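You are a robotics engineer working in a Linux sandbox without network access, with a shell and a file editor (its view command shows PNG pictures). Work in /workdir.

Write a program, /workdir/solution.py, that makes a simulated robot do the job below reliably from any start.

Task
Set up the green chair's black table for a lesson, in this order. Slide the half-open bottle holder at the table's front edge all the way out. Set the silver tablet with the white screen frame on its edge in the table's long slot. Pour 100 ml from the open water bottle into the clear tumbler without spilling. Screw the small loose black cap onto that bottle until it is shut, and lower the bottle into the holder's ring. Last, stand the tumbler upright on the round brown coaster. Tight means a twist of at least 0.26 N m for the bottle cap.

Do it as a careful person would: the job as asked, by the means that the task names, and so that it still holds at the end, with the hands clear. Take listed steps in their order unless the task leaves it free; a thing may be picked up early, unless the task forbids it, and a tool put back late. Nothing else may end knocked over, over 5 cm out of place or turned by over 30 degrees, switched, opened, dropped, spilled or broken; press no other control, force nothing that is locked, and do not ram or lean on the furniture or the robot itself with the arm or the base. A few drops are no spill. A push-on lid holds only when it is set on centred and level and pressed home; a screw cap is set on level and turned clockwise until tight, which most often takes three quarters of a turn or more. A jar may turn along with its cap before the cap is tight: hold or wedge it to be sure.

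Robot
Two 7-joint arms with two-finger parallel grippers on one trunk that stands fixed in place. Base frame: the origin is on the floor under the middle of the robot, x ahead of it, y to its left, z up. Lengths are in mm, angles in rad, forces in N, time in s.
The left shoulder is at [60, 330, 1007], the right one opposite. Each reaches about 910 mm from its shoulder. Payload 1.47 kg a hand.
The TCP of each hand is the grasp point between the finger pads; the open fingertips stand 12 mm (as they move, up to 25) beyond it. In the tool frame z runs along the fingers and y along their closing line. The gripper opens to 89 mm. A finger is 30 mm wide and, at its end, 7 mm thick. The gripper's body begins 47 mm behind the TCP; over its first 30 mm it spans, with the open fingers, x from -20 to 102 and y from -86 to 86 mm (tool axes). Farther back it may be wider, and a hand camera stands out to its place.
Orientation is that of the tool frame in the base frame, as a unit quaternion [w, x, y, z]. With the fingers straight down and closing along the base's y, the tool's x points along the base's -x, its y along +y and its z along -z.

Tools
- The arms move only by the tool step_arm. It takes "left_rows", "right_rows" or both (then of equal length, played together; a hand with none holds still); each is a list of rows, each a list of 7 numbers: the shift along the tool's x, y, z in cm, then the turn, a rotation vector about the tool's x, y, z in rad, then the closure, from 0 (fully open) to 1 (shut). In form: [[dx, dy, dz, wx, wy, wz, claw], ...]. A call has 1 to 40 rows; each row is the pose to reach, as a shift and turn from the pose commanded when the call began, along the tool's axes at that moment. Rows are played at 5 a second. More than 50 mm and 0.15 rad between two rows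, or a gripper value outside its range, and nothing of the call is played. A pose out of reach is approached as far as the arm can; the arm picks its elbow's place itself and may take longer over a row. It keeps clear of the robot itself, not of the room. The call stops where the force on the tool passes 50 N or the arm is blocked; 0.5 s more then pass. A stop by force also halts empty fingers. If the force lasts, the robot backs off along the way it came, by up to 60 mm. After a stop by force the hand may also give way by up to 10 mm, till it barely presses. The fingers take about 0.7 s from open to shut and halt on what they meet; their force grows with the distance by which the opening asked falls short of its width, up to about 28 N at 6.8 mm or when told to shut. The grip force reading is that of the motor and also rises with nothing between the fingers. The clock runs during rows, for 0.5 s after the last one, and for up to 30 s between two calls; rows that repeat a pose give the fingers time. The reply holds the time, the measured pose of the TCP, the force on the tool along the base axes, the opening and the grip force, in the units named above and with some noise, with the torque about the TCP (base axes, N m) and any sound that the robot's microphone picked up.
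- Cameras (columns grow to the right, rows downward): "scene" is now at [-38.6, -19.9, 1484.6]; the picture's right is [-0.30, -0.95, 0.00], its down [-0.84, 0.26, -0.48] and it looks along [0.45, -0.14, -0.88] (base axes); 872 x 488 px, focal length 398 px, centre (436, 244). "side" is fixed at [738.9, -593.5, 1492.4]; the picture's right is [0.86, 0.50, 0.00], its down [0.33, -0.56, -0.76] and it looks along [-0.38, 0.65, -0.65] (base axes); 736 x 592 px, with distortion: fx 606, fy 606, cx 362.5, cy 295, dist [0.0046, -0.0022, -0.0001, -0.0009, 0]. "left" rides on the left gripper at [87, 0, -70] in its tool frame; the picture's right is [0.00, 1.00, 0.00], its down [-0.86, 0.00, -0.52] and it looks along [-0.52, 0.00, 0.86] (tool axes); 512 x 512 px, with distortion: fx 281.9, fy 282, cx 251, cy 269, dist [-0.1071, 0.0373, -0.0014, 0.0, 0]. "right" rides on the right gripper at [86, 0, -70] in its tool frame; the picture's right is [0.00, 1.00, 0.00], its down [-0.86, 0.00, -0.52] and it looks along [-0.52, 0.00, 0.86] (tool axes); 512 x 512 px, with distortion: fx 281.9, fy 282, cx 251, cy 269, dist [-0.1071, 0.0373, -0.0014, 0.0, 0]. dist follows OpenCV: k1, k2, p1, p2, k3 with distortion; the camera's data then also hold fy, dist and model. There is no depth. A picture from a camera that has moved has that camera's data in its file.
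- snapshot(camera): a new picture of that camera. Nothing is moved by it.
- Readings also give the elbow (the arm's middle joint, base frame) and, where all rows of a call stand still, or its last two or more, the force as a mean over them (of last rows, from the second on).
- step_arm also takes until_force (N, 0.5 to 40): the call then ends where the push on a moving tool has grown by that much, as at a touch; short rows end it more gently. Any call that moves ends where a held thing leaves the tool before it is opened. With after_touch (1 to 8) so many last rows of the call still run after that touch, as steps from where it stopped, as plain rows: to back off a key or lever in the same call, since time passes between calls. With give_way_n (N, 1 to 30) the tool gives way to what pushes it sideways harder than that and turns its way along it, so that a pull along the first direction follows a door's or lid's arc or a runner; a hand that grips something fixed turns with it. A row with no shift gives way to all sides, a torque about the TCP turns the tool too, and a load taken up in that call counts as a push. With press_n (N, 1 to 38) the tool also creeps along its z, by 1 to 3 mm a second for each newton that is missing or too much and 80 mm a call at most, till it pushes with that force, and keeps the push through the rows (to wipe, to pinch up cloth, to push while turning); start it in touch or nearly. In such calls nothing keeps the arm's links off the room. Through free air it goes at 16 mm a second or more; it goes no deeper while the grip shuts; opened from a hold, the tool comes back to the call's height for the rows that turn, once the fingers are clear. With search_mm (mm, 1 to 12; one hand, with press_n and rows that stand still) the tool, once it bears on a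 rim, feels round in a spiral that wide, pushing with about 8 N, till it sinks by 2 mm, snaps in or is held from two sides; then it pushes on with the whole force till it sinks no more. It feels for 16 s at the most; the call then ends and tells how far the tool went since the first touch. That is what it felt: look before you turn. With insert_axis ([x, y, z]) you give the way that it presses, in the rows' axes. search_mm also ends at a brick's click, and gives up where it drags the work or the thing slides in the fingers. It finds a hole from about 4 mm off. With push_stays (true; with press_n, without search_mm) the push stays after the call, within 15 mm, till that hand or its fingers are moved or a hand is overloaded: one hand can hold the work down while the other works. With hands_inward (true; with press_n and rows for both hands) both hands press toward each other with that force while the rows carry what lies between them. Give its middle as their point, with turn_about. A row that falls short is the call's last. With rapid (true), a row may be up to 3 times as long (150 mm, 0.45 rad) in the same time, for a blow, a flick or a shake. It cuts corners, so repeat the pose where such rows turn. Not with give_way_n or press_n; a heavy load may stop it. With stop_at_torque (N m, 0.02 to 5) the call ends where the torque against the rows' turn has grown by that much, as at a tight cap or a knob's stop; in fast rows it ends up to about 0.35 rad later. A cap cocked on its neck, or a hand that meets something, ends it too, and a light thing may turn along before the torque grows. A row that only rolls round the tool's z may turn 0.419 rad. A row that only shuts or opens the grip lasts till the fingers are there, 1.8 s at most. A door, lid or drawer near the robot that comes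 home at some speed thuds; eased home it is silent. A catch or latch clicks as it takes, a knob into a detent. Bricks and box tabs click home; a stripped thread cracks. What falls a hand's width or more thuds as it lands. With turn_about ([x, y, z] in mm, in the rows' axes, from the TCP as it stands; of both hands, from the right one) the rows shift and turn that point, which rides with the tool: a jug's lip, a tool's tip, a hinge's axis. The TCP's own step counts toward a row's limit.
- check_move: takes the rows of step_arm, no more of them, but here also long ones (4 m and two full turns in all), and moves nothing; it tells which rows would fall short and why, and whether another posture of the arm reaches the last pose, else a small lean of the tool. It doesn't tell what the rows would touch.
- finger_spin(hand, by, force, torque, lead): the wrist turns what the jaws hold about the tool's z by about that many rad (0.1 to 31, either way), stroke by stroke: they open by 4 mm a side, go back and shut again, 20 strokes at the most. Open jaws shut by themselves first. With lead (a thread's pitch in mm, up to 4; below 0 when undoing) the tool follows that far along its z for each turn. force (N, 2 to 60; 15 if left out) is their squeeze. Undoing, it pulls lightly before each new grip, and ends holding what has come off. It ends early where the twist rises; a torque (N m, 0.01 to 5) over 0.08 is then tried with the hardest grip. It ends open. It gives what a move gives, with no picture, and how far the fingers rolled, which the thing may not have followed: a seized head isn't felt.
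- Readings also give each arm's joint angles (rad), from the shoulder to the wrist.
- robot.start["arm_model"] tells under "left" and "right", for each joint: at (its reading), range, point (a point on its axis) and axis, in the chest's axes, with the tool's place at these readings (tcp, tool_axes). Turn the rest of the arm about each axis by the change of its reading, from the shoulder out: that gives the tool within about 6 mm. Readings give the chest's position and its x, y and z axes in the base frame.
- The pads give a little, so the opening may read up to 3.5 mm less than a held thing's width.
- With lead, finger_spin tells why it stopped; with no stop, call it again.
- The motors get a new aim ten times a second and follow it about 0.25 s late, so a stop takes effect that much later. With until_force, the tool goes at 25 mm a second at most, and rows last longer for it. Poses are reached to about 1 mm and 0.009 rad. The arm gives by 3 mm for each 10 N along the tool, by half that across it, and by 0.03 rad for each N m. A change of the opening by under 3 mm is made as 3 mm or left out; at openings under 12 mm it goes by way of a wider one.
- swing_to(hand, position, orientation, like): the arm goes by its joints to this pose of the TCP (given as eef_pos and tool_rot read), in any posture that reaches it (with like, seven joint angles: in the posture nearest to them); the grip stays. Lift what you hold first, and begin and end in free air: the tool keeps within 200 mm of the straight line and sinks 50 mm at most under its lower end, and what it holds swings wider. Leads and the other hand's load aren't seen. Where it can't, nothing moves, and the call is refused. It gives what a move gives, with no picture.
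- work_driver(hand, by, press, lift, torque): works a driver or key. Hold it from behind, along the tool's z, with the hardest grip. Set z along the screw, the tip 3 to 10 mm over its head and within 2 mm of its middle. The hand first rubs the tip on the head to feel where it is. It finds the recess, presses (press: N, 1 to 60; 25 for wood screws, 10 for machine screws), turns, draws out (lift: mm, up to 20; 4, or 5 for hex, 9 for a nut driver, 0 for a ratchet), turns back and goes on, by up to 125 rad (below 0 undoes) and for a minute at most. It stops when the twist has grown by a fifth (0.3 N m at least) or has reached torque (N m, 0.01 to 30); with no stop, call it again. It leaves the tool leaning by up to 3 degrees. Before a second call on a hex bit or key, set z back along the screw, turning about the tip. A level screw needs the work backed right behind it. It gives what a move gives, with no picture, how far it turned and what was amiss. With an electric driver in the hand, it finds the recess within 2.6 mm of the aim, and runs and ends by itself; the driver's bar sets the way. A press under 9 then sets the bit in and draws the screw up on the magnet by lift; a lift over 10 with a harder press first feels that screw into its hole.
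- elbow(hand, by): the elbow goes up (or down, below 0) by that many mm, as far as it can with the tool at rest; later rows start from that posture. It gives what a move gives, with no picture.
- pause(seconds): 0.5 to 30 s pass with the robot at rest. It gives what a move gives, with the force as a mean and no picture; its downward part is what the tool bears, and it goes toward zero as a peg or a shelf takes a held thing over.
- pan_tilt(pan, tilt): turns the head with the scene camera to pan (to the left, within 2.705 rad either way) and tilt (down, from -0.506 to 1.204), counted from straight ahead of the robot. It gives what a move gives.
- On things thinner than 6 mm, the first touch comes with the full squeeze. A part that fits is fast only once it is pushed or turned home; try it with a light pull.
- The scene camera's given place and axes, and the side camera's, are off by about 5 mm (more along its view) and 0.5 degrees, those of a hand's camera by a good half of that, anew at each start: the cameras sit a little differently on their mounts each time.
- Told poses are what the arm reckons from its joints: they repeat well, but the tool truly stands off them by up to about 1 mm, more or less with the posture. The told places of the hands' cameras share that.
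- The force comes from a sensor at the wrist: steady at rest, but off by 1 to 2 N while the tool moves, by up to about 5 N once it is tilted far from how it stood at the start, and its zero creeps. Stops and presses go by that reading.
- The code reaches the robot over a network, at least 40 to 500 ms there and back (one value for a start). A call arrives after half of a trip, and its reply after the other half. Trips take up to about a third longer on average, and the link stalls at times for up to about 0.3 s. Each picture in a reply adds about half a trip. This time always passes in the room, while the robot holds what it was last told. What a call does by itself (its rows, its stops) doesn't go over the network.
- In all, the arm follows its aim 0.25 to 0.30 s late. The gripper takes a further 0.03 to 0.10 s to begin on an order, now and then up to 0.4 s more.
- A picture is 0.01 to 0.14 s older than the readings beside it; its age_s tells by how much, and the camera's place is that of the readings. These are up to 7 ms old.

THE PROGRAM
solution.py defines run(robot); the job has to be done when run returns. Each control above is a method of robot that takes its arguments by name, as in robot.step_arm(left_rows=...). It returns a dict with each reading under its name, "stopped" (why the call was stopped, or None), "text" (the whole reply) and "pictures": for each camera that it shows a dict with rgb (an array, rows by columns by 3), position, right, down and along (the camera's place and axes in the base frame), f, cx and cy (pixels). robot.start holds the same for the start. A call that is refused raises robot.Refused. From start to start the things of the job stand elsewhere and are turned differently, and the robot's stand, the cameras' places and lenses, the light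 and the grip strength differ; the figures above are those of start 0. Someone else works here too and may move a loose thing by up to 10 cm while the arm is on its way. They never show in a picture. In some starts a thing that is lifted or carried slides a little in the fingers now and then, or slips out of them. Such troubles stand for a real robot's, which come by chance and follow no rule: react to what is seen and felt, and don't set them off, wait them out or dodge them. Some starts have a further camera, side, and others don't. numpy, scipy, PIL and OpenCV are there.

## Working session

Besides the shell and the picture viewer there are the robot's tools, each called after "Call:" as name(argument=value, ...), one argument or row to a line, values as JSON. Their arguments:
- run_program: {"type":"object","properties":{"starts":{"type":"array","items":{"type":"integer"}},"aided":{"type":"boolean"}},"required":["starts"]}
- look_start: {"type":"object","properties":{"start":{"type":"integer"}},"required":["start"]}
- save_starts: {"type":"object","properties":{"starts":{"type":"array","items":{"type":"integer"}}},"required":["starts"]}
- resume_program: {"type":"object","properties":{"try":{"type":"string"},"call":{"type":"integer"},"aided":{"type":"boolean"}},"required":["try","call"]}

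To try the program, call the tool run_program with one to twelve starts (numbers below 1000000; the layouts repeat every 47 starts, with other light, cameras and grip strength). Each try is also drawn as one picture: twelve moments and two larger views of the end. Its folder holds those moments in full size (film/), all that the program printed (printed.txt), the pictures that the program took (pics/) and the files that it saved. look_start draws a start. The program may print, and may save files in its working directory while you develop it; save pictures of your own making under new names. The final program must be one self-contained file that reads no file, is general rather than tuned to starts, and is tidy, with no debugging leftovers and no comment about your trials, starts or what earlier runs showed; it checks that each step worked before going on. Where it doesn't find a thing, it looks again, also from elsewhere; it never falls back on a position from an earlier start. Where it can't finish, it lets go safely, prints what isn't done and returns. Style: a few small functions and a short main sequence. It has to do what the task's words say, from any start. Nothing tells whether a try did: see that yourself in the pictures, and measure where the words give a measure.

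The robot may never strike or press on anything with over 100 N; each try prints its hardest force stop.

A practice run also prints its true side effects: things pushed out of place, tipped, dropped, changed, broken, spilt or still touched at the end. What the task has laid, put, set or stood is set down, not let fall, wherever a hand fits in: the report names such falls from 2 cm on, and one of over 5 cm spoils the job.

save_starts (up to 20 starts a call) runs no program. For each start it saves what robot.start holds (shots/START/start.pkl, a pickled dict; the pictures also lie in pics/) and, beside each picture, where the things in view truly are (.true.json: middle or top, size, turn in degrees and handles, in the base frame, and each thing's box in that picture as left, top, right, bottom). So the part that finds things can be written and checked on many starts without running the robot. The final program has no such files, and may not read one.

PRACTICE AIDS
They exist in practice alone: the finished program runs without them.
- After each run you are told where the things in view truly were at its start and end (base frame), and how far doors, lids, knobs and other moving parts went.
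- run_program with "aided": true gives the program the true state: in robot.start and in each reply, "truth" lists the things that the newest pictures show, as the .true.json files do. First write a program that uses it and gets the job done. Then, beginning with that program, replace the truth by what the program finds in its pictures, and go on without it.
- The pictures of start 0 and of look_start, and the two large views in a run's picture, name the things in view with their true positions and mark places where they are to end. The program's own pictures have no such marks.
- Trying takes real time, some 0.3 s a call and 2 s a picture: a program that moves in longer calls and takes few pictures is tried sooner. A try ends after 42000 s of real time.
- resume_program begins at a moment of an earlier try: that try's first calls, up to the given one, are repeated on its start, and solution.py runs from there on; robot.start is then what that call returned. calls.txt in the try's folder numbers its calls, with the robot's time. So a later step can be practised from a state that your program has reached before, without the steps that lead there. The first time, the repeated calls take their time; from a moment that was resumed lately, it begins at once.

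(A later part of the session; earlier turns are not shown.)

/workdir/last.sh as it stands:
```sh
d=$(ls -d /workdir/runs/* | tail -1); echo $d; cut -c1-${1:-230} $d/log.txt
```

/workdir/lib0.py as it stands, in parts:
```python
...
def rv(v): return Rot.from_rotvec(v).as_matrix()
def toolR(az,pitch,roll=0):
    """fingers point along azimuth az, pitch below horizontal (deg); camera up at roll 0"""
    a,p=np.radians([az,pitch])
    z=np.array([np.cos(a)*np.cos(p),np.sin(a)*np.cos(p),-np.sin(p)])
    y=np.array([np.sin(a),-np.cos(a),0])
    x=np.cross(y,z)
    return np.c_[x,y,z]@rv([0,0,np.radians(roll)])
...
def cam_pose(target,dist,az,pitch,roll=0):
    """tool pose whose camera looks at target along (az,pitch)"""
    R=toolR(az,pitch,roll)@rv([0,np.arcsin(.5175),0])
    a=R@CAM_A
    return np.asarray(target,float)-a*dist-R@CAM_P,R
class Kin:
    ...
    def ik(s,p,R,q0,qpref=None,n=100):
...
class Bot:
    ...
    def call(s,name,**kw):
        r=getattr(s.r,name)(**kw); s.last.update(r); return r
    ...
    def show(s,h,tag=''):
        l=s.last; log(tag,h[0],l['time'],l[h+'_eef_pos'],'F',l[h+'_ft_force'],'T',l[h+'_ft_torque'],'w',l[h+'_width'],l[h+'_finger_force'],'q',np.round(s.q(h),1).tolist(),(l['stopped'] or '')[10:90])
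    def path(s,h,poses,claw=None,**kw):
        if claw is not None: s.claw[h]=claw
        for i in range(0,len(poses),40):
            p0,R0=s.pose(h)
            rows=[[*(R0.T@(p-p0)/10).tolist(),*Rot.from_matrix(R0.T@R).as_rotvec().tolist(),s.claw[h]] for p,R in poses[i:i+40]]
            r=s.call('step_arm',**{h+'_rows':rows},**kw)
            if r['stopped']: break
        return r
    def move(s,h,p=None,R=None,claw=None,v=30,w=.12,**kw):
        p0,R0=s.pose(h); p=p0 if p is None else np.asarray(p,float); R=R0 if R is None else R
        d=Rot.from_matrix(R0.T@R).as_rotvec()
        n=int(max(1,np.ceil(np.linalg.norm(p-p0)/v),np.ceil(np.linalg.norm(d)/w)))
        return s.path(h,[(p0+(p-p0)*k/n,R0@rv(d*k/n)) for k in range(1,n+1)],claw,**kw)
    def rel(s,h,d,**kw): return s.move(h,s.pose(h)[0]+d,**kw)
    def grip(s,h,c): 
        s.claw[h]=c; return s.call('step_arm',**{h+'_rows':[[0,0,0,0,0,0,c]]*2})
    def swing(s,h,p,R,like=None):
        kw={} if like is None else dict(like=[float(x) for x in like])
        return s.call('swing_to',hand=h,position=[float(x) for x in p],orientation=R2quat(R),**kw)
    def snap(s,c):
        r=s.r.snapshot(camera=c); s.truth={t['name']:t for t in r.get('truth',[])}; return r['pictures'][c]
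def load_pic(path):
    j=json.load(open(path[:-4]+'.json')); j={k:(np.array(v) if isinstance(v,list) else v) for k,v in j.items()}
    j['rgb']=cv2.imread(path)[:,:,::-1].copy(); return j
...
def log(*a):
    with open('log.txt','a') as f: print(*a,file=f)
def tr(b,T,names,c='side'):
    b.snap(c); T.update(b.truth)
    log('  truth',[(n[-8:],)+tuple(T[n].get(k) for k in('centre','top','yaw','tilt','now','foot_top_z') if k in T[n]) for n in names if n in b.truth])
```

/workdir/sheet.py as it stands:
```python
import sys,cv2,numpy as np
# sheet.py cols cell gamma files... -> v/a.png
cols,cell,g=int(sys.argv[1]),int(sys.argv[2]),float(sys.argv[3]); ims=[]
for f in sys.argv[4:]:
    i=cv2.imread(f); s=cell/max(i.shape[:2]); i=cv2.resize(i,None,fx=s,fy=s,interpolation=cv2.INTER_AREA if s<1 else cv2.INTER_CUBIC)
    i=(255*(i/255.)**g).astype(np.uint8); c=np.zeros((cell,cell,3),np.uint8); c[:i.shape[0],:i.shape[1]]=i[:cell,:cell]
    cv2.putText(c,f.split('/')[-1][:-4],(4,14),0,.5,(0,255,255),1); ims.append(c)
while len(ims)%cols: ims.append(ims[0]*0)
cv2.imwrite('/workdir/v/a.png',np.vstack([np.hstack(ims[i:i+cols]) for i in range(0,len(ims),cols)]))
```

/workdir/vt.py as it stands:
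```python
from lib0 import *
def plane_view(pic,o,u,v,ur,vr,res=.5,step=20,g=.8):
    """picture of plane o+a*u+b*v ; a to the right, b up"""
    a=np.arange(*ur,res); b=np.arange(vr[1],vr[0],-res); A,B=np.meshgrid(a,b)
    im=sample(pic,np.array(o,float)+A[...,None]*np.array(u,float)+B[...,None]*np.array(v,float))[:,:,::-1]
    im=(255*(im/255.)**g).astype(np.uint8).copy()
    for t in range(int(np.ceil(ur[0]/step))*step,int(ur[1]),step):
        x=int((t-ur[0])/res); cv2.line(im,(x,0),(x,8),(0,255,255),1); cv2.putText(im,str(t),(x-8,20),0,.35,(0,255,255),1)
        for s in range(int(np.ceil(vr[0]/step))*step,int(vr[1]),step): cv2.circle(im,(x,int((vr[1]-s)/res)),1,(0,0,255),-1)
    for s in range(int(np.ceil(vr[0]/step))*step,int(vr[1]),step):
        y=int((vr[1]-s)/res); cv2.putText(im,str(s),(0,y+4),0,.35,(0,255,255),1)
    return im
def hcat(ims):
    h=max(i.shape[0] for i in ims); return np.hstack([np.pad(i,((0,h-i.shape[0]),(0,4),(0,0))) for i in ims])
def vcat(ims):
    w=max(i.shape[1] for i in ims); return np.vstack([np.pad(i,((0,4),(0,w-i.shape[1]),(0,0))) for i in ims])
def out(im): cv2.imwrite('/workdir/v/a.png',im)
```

View /workdir/v/a.png

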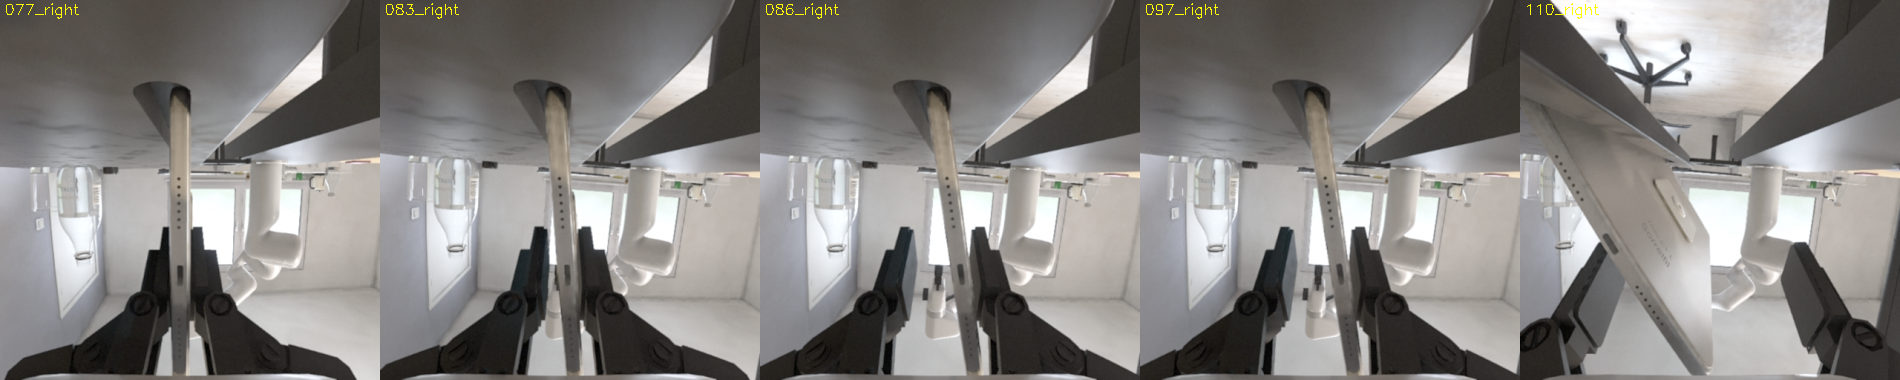

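```bash
cd /workdir
cat > solution.py <<'EOF'
import sys; sys.path.insert(0,'/workdir')
from lib0 import *
def run(robot):
    b=Bot(robot); T={}
    N=('tablet','green chair tablet slot')
    b.last.update(robot.pause(seconds=.5))
    h='right'; b.claw[h]=1; tr(b,T,N); b.show(h)
    sl=T['green chair tablet slot']; yaw=np.radians(sl['yaw']+90); Z=rv([0,0,yaw])
    b.rel(h,[0,0,-8],v=1,until_force=5); b.show(h); tr(b,T,N)
    b.grip(h,.82); b.show(h); tr(b,T,N)
    b.grip(h,.5); b.show(h); tr(b,T,N)
    b.rel(h,Z@[0,-80,20],v=10); b.show(h); tr(b,T,N); b.snap(h)
    b.rel(h,[60,-60,150]); 
    N=('tablet','water bottle','tumbler')
    bot=np.array(T['water bottle']['centre']); tum=np.array(T['tumbler']['centre'])
    R=toolR(90,8); p=np.r_[bot[:2],828]; like=np.array([0,.4,0.1,2.2,1.5,1.5,-2.6])
    q,e=b.kin[h].ik(p+[0,-140,120],R,like,like)
    b.swing(h,p+[0,-140,120],R,q); b.show(h)
    b.move(h,p+[0,-140,10],claw=0); b.show(h); b.snap(h)
    b.move(h,p,v=10); b.show(h); b.call('pause',seconds=2); log(b.last['right_mean force'])
    b.grip(h,1); b.show(h); b.snap(h); tr(b,T,N)
    b.rel(h,[0,0,20],v=5); b.call('pause',seconds=2); b.show(h); log(b.last['right_mean force']); tr(b,T,N)
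    P,Rl=cam_pose(np.r_[tum[:2],820],200,-80,25)
    like=np.array([-1.2,1.2,.9,2,.9,1,-2.6]); q,e=b.kin['left'].ik(P+[0,0,100],Rl,like,like)
    b.swing('left',P+[0,0,100],Rl,q); b.move('left',P,claw=0); b.show('left'); b.snap('left')
EOF
```

```text
(no output)
```

Call:
resume_program(
  try="runs/009_start0",
  call=52,
  aided=true,
)

```text
start 0: the program ran to its end; ended at 123 s after 26 calls; force stops 0; side effects: bottle is still touched; picture: runs/012_start0/film.png
truly, at the start (base frame, mm): green chair bottle holder middle [301.0, 164.0, 759.0], slid to 60.0 (shut 0.0, open 102.0); tablet middle [452.0, -170.0, 775.0], turned -180.0 degrees; green chair tablet slot top [315.0, -85.0, 757.0], turned -89.0 degrees; water bottle middle [489.0, 46.0, 857.0], turned -97.0 degrees; tumbler middle [605.0, 143.0, 816.0], turned 125.0 degrees; green chair bottle holder ring top [276.0, 164.0, 710.0], turned -89.0 degrees; coaster middle [653.0, -83.0, 773.0], turned -95.0 degrees; bottle cap middle [470.0, 150.0, 777.0], turned -90.0 degrees; green chair holder stirrup middle [294.0, 164.0, 724.0], turned to -37.1 degrees (shut -90.0, open 0.0)
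truly, at the end (base frame, mm): green chair bottle holder middle [262.0, 159.0, 759.0], slid to 102.0 (shut 0.0, open 102.0); tablet middle [321.0, -127.0, 826.0], turned -179.0 degrees; green chair tablet slot top [320.0, -88.0, 757.0], turned -88.0 degrees; water bottle middle [494.0, 47.0, 877.0], turned -97.0 degrees; tumbler middle [608.0, 143.0, 816.0], turned 126.0 degrees; green chair bottle holder ring top [237.0, 158.0, 710.0], turned -88.0 degrees; coaster middle [659.0, -82.0, 773.0], turned -94.0 degrees; green chair table middle [503.0, -22.0, 761.0], turned to -0.0 degrees (shut 0.0, open 268.0); bottle cap middle [473.0, 149.0, 778.0], turned -89.0 degrees; green chair holder stirrup middle [237.0, 158.0, 718.0], turned to -0.0 degrees (shut -90.0, open 0.0)
truly, parts that move: green chair bottle holder slides from 0 (shut) to 102 (open) mm: 60 at the start, 60 to 102 on the way, 102 at the end; green chair holder stirrup turns from -90 (shut) to 0 (open) degrees: -37.1 at the start, -37.1 to -0 on the way, -0 at the end; green chair table turns from 0 (shut) to 268 (open) degrees: -0 at the start, -0 to -0 on the way, -0 at the end; green chair table bracket turns from 0 (shut) to -100 (open) degrees: 1 at the start, 1 to 1 on the way, 1 at the end; green chair swing arm turns from 0 (shut) to -75 (open) degrees: -0.1 at the start, -0.1 to -0.1 on the way, -0.1 at the end
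```

```bash
cd /workdir; sh last.sh 200;  d=$(ls -d runs/* | tail -1); tail -1 $d/calls.txt; python3 sheet.py 3 600 0.7 $(ls $d/pics/*right.png | tail -3|head -2) $(ls $d/pics/*left.png | tail -1)
```

```text
/workdir/runs/012_start0
  truth [('tablet', [321.0, -127.0, 826.0], 78.0, 90, [757.0, 895.0]), ('let slot', [320.0, -88.0, 757.0], -88.0)]
 r 84.0 [323.8, -207.6, 841.0] F [0.3, 0.1, -3.3] T [-0.16, 0.02, 0.05] w 7.3 28.1 q [-0.4, 0.0, 0.1, 2.8, 1.1, 1.3, 0.4] 
 r 85.9 [323.9, -207.7, 840.9] F [0.0, -0.2, -2.5] T [-0.17, 0.01, 0.03] w 7.3 27.7 q [-0.4, 0.0, 0.1, 2.8, 1.1, 1.3, 0.4]  row 3 (right hand): the force on the tool changed by as much as was asked; t
  truth [('tablet', [321.0, -127.0, 826.0], 27.0, 90, [757.0, 895.0]), ('let slot', [320.0, -88.0, 757.0], -88.0)]
 r 87.8 [324.0, -207.7, 840.9] F [0.0, -0.1, -0.3] T [0.05, 0.0, 0.01] w 16.0 0.1 q [-0.4, 0.0, 0.1, 2.8, 1.1, 1.3, 0.4] 
  truth [('tablet', [321.0, -127.0, 826.0], -180.0, 90, [757.0, 895.0]), ('let slot', [320.0, -88.0, 757.0], -88.0)]
 r 89.7 [324.0, -207.7, 840.9] F [0.1, -0.1, -0.2] T [0.04, 0.01, 0.02] w 44.0 0.1 q [-0.4, 0.0, 0.1, 2.8, 1.1, 1.3, 0.4] 
  truth [('tablet', [321.0, -127.0, 826.0], -179.0, 90, [757.0, 895.0]), ('let slot', [320.0, -88.0, 757.0], -88.0)]
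 r 92.8 [326.9, -288.1, 860.8] F [0.3, 0.5, -0.2] T [0.0, 0.03, 0.06] w 44.0 0.1 q [-0.5, 0.0, -0.0, 2.6, 0.9, 1.4, 0.4] 
  truth [('tablet', [321.0, -127.0, 826.0], -179.0, 90, [757.0, 895.0]), ('let slot', [320.0, -88.0, 757.0], -88.0)]
 r 100.5 [493.2, -94.9, 947.8] F [0.2, -0.2, -0.3] T [0.05, 0.01, 0.04] w 44.0 0.2 q [-0.1, 0.3, 0.1, 2.3, 1.5, 1.4, -2.5] 
 r 102.1 [493.1, -94.7, 838.1] F [0.0, 0.0, -0.6] T [0.09, 0.01, 0.01] w 88.5 0.0 q [-0.1, 0.6, 0.1, 2.2, 1.5, 1.4, -2.7] 
 r 106.5 [492.8, 44.7, 828.4] F [0.3, -0.1, 0.0] T [0.02, 0.0, 0.04] w 88.5 0.0 q [0.1, 0.6, 0.2, 2.1, 1.8, 1.2, -2.8] 
[0.07, -0.11, 0.08]
 r 111.3 [492.3, 44.2, 828.6] F [-0.2, -0.3, 0.3] T [0.01, -0.02, -0.01] w 62.7 26.8 q [0.1, 0.6, 0.2, 2.1, 1.8, 1.2, -2.8] 
  truth [('tablet', [321.0, -127.0, 826.0], -180.0, 90, [757.0, 895.0]), ('r bottle', [494.0, 46.0, 857.0], -97.0, 0, [770.0, 944.0]), ('tumbler', [608.0, 143.0, 816.0], 126.0, 0, [770.0, 862.0])]
 r 116.7 [492.4, 44.8, 848.1] F [0.1, 0.2, -3.3] T [0.03, 0.01, 0.02] w 62.7 26.3 q [0.1, 0.6, 0.2, 2.1, 1.8, 1.2, -2.7] 
[0.19, 0.16, -3.39]
  truth [('tablet', [321.0, -127.0, 826.0], -179.0, 90, [757.0, 895.0]), ('r bottle', [494.0, 47.0, 877.0], -97.0, 0, [789.0, 964.0]), ('tumbler', [608.0, 143.0, 816.0], 126.0, 0, [770.0, 862.0])]
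 l 122.4 [590.6, 243.5, 825.1] F [-0.2, 0.4, -0.6] T [-0.05, 0.03, 0.04] w 88.8 0.0 q [-1.1, 1.3, 0.9, 1.8, 0.8, 1.1, -2.5] 
78 122.7 s snapshot
```

View /workdir/v/a.png

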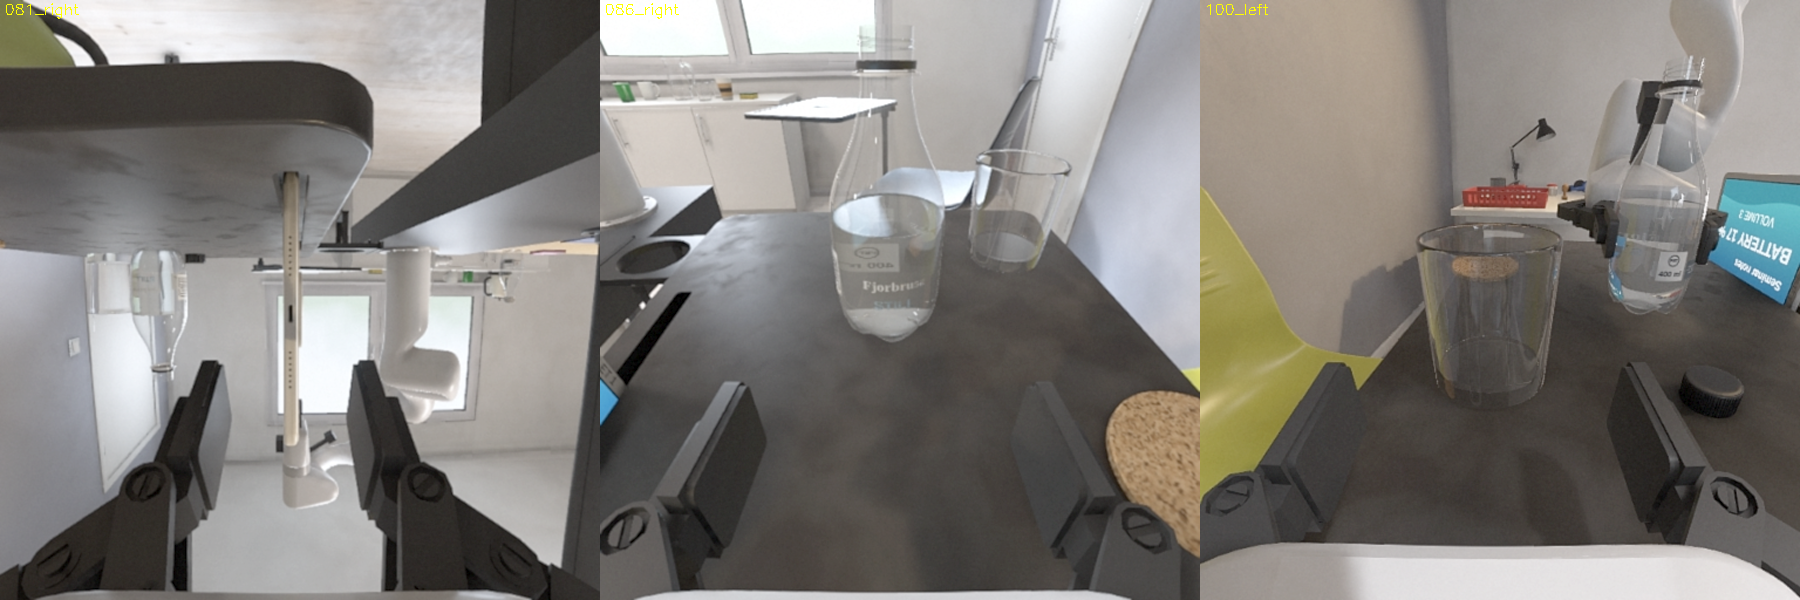

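```bash
cd /workdir
python3 -c "
from vt import *
import glob
fs=sorted(glob.glob('runs/012_start0/pics/*side.png'))+sorted(glob.glob('runs/011_start0/pics/*side.png'))[:9]
ims=[]
for f in fs:
    i=cv2.imread(f)[270:480,180:380].copy(); cv2.putText(i,f[5:8]+' '+f[-12:-9],(2,12),0,.45,(0,255,255),1); ims.append(i)
print(len(ims))
p=load_pic('runs/004_start0/pics/018_right.png')
a=plane_view(p,[452,-170,780],[0,-1,0],[1,0,0],(-125,125),(-85,85),.35,50)
p=load_pic('runs/012_start0/pics/081_right.png')
b=cv2.resize(p['rgb'][130:400,200:300,::-1],None,fx=1.8,fy=1.8,interpolation=cv2.INTER_CUBIC)
out(vcat([hcat(ims[:8]),hcat(ims[8:16]),hcat([a,b])]))"
```

```text
17
```

View /workdir/v/a.png

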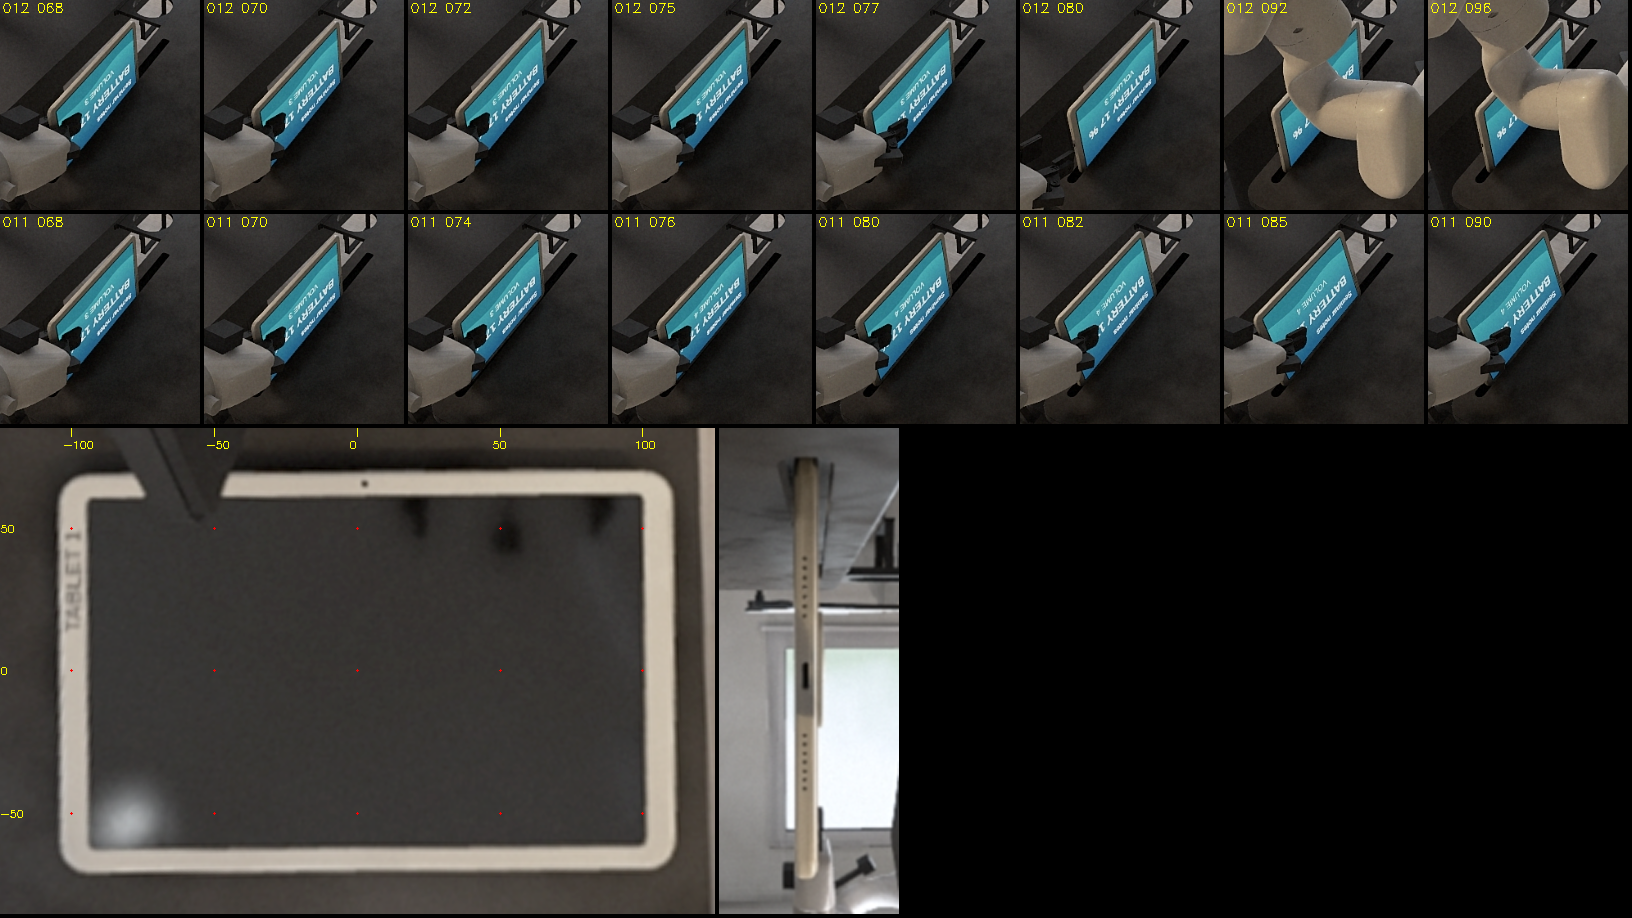

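```bash
cd /workdir; ls; cat lib0.py; cat solution.py; cat last.sh; cat vt.py; cat sheet.py
```

```text
__pycache__
dump.py
last.sh
lib0.py
pics
runs
sheet.py
shots
solution.py
start0
t1.py
v
vt.py
import numpy as np, cv2, time, json, pickle, glob
from scipy.spatial.transform import Rotation as Rot
def quat2R(q): return Rot.from_quat([q[1],q[2],q[3],q[0]]).as_matrix()
def R2quat(R):
    q=Rot.from_matrix(R).as_quat(); return [float(q[3]),float(q[0]),float(q[1]),float(q[2])]
def rv(v): return Rot.from_rotvec(v).as_matrix()
def toolR(az,pitch,roll=0):
    """fingers point along azimuth az, pitch below horizontal (deg); camera up at roll 0"""
    a,p=np.radians([az,pitch])
    z=np.array([np.cos(a)*np.cos(p),np.sin(a)*np.cos(p),-np.sin(p)])
    y=np.array([np.sin(a),-np.cos(a),0])
    x=np.cross(y,z)
    return np.c_[x,y,z]@rv([0,0,np.radians(roll)])
CAM_P=np.array([86.5,0,-70]); CAM_A=np.array([-.5175,0,.8557])
def cam_pose(target,dist,az,pitch,roll=0):
    """tool pose whose camera looks at target along (az,pitch)"""
    R=toolR(az,pitch,roll)@rv([0,np.arcsin(.5175),0])
    a=R@CAM_A
    return np.asarray(target,float)-a*dist-R@CAM_P,R
class Kin:
    def __init__(s,m,chest=(0,0,1007)):
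        s.at=np.array(m['at']); s.lo,s.hi=np.array(m['range']).T
        s.pt=np.array(m['point'])+chest; s.ax=np.array(m['axis']); s.ax/=np.linalg.norm(s.ax,axis=1)[:,None]
        s.tcp=np.array(m['tcp'])+chest; s.R0=np.array(m['tool_axes']).T
    def fk(s,q):
        R=np.eye(3); t=np.zeros(3); P=[];A=[]
        for i in range(7):
            P.append(R@s.pt[i]+t); A.append(R@s.ax[i])
            Ri=cv2.Rodrigues(s.ax[i]*(q[i]-s.at[i]))[0]
            t=t+R@(s.pt[i]-Ri@s.pt[i]); R=R@Ri
        return R@s.tcp+t,R@s.R0,np.array(P),np.array(A)
    def ik(s,p,R,q0,qpref=None,n=100):
        q=np.array(q0,float)
        for i in range(n):
            t,Rt,P,A=s.fk(q)
            e=np.r_[(p-t)/300,cv2.Rodrigues(R@Rt.T)[0].ravel()]
            J=np.r_[np.cross(A,t-P).T/300,A.T]
            Ji=J.T@np.linalg.inv(J@J.T+1e-3*np.eye(6))
            dq=Ji@e
            if qpref is not None and i<n-15: dq+=(np.eye(7)-Ji@J)@(qpref-q)*.3
            dq*=min(1,.3/(np.abs(dq).max()+1e-9))
            q=np.clip(q+dq,s.lo+.03,s.hi-.03)
            if np.abs(dq).max()<1e-4: break
        t,Rt,_,_=s.fk(q)
        return q,np.linalg.norm(p-t)+300*np.linalg.norm(cv2.Rodrigues(R@Rt.T)[0])
class Bot:
    def __init__(s,robot):
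        s.r=robot; s.last=dict(robot.start); s.claw={h:(0 if s.last[h+'_width']>85 else 1) for h in('left','right')}
        m=robot.start.get('arm_model') or pickle.load(open('/workdir/shots/0/start.pkl','rb'))['arm_model']
        s.kin={h:Kin(m[h]) for h in('left','right')}
    def call(s,name,**kw):
        r=getattr(s.r,name)(**kw); s.last.update(r); return r
    def pose(s,h): return np.array(s.last[h+'_eef_pos']),quat2R(s.last[h+'_tool_rot'])
    def q(s,h): return np.array(s.last[h+'_joint angles'])
    def show(s,h,tag=''):
        l=s.last; log(tag,h[0],l['time'],l[h+'_eef_pos'],'F',l[h+'_ft_force'],'T',l[h+'_ft_torque'],'w',l[h+'_width'],l[h+'_finger_force'],'q',np.round(s.q(h),1).tolist(),(l['stopped'] or '')[10:90])
    def path(s,h,poses,claw=None,**kw):
        if claw is not None: s.claw[h]=claw
        for i in range(0,len(poses),40):
            p0,R0=s.pose(h)
            rows=[[*(R0.T@(p-p0)/10).tolist(),*Rot.from_matrix(R0.T@R).as_rotvec().tolist(),s.claw[h]] for p,R in poses[i:i+40]]
            r=s.call('step_arm',**{h+'_rows':rows},**kw)
            if r['stopped']: break
        return r
    def move(s,h,p=None,R=None,claw=None,v=30,w=.12,**kw):
        p0,R0=s.pose(h); p=p0 if p is None else np.asarray(p,float); R=R0 if R is None else R
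        d=Rot.from_matrix(R0.T@R).as_rotvec()
        n=int(max(1,np.ceil(np.linalg.norm(p-p0)/v),np.ceil(np.linalg.norm(d)/w)))
        return s.path(h,[(p0+(p-p0)*k/n,R0@rv(d*k/n)) for k in range(1,n+1)],claw,**kw)
    def rel(s,h,d,**kw): return s.move(h,s.pose(h)[0]+d,**kw)
    def grip(s,h,c): 
        s.claw[h]=c; return s.call('step_arm',**{h+'_rows':[[0,0,0,0,0,0,c]]*2})
    def swing(s,h,p,R,like=None):
        kw={} if like is None else dict(like=[float(x) for x in like])
        return s.call('swing_to',hand=h,position=[float(x) for x in p],orientation=R2quat(R),**kw)
    def snap(s,c):
        r=s.r.snapshot(camera=c); s.truth={t['name']:t for t in r.get('truth',[])}; return r['pictures'][c]
def load_pic(path):
    j=json.load(open(path[:-4]+'.json')); j={k:(np.array(v) if isinstance(v,list) else v) for k,v in j.items()}
    j['rgb']=cv2.imread(path)[:,:,::-1].copy(); return j
def project(pic,P):
    P=np.asarray(P,float)-pic['position']; z=P@pic['along']; x=P@pic['right']/z; y=P@pic['down']/z
    if 'dist' in pic:
        k1,k2,p1,p2,k3=pic['dist']; r2=x*x+y*y; g=1+k1*r2+k2*r2*r2+k3*r2**3
        x,y=x*g+2*p1*x*y+p2*(r2+2*x*x),y*g+p1*(r2+2*y*y)+2*p2*x*y
    return np.stack([pic['cx']+pic['f']*x,pic['cy']+pic.get('fy',pic['f'])*y],-1)
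def ray(pic,uv):
    uv=np.asarray(uv,float); K=np.array([[pic['f'],0,pic['cx']],[0,pic.get('fy',pic['f']),pic['cy']],[0,0,1]])
    n=cv2.undistortPoints(uv.reshape(-1,1,2),K,np.asarray(pic.get('dist',np.zeros(5)),float)).reshape(uv.shape)
    return pic['along']+n[...,:1]*pic['right']+n[...,1:]*pic['down']
def on_plane(pic,uv,z):
    d=ray(pic,uv); return pic['position']+d*((z-pic['position'][2])/d[...,2:])
def sample(pic,P):
    uv=project(pic,P).astype(np.float32); return cv2.remap(pic['rgb'],uv[...,0],uv[...,1],cv2.INTER_CUBIC)
def ortho(pic,x0,x1,y0,y1,z,res=1):
    X,Y=np.meshgrid(np.arange(x0,x1,res),np.arange(y0,y1,res),indexing='ij'); return sample(pic,np.dstack([X,Y,X*0+z]))

def log(*a):
    with open('log.txt','a') as f: print(*a,file=f)
def tr(b,T,names,c='side'):
    b.snap(c); T.update(b.truth)
    log('  truth',[(n[-8:],)+tuple(T[n].get(k) for k in('centre','top','yaw','tilt','now','foot_top_z') if k in T[n]) for n in names if n in b.truth])
import sys; sys.path.insert(0,'/workdir')
from lib0 import *
def run(robot):
    b=Bot(robot); T={}
    N=('tablet','green chair tablet slot')
    b.last.update(robot.pause(seconds=.5))
    h='right'; b.claw[h]=1; tr(b,T,N); b.show(h)
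    sl=T['green chair tablet slot']; yaw=np.radians(sl['yaw']+90); Z=rv([0,0,yaw])
    b.rel(h,[0,0,-8],v=1,until_force=5); b.show(h); tr(b,T,N)
    b.grip(h,.82); b.show(h); tr(b,T,N)
    b.grip(h,.5); b.show(h); tr(b,T,N)
    b.rel(h,Z@[0,-80,20],v=10); b.show(h); tr(b,T,N); b.snap(h)
    b.rel(h,[60,-60,150]); 
    N=('tablet','water bottle','tumbler')
    bot=np.array(T['water bottle']['centre']); tum=np.array(T['tumbler']['centre'])
    R=toolR(90,8); p=np.r_[bot[:2],828]; like=np.array([0,.4,0.1,2.2,1.5,1.5,-2.6])
    q,e=b.kin[h].ik(p+[0,-140,120],R,like,like)
    b.swing(h,p+[0,-140,120],R,q); b.show(h)
    b.move(h,p+[0,-140,10],claw=0); b.show(h); b.snap(h)
    b.move(h,p,v=10); b.show(h); b.call('pause',seconds=2); log(b.last['right_mean force'])
    b.grip(h,1); b.show(h); b.snap(h); tr(b,T,N)
    b.rel(h,[0,0,20],v=5); b.call('pause',seconds=2); b.show(h); log(b.last['right_mean force']); tr(b,T,N)
    P,Rl=cam_pose(np.r_[tum[:2],820],200,-80,25)
    like=np.array([-1.2,1.2,.9,2,.9,1,-2.6]); q,e=b.kin['left'].ik(P+[0,0,100],Rl,like,like)
    b.swing('left',P+[0,0,100],Rl,q); b.move('left',P,claw=0); b.show('left'); b.snap('left')
d=$(ls -d /workdir/runs/* | tail -1); echo $d; cut -c1-${1:-230} $d/log.txt
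from lib0 import *
def plane_view(pic,o,u,v,ur,vr,res=.5,step=20,g=.8):
    """picture of plane o+a*u+b*v ; a to the right, b up"""
    a=np.arange(*ur,res); b=np.arange(vr[1],vr[0],-res); A,B=np.meshgrid(a,b)
    im=sample(pic,np.array(o,float)+A[...,None]*np.array(u,float)+B[...,None]*np.array(v,float))[:,:,::-1]
    im=(255*(im/255.)**g).astype(np.uint8).copy()
    for t in range(int(np.ceil(ur[0]/step))*step,int(ur[1]),step):
        x=int((t-ur[0])/res); cv2.line(im,(x,0),(x,8),(0,255,255),1); cv2.putText(im,str(t),(x-8,20),0,.35,(0,255,255),1)
        for s in range(int(np.ceil(vr[0]/step))*step,int(vr[1]),step): cv2.circle(im,(x,int((vr[1]-s)/res)),1,(0,0,255),-1)
    for s in range(int(np.ceil(vr[0]/step))*step,int(vr[1]),step):
        y=int((vr[1]-s)/res); cv2.putText(im,str(s),(0,y+4),0,.35,(0,255,255),1)
    return im
def hcat(ims):
    h=max(i.shape[0] for i in ims); return np.hstack([np.pad(i,((0,h-i.shape[0]),(0,4),(0,0))) for i in ims])
def vcat(ims):
    w=max(i.shape[1] for i in ims); return np.vstack([np.pad(i,((0,4),(0,w-i.shape[1]),(0,0))) for i in ims])
def out(im): cv2.imwrite('/workdir/v/a.png',im)
import sys,cv2,numpy as np
# sheet.py cols cell gamma files... -> v/a.png
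cols,cell,g=int(sys.argv[1]),int(sys.argv[2]),float(sys.argv[3]); ims=[]
for f in sys.argv[4:]:
    i=cv2.imread(f); s=cell/max(i.shape[:2]); i=cv2.resize(i,None,fx=s,fy=s,interpolation=cv2.INTER_AREA if s<1 else cv2.INTER_CUBIC)
    i=(255*(i/255.)**g).astype(np.uint8); c=np.zeros((cell,cell,3),np.uint8); c[:i.shape[0],:i.shape[1]]=i[:cell,:cell]
    cv2.putText(c,f.split('/')[-1][:-4],(4,14),0,.5,(0,255,255),1); ims.append(c)
while len(ims)%cols: ims.append(ims[0]*0)
cv2.imwrite('/workdir/v/a.png',np.vstack([np.hstack(ims[i:i+cols]) for i in range(0,len(ims),cols)]))
```

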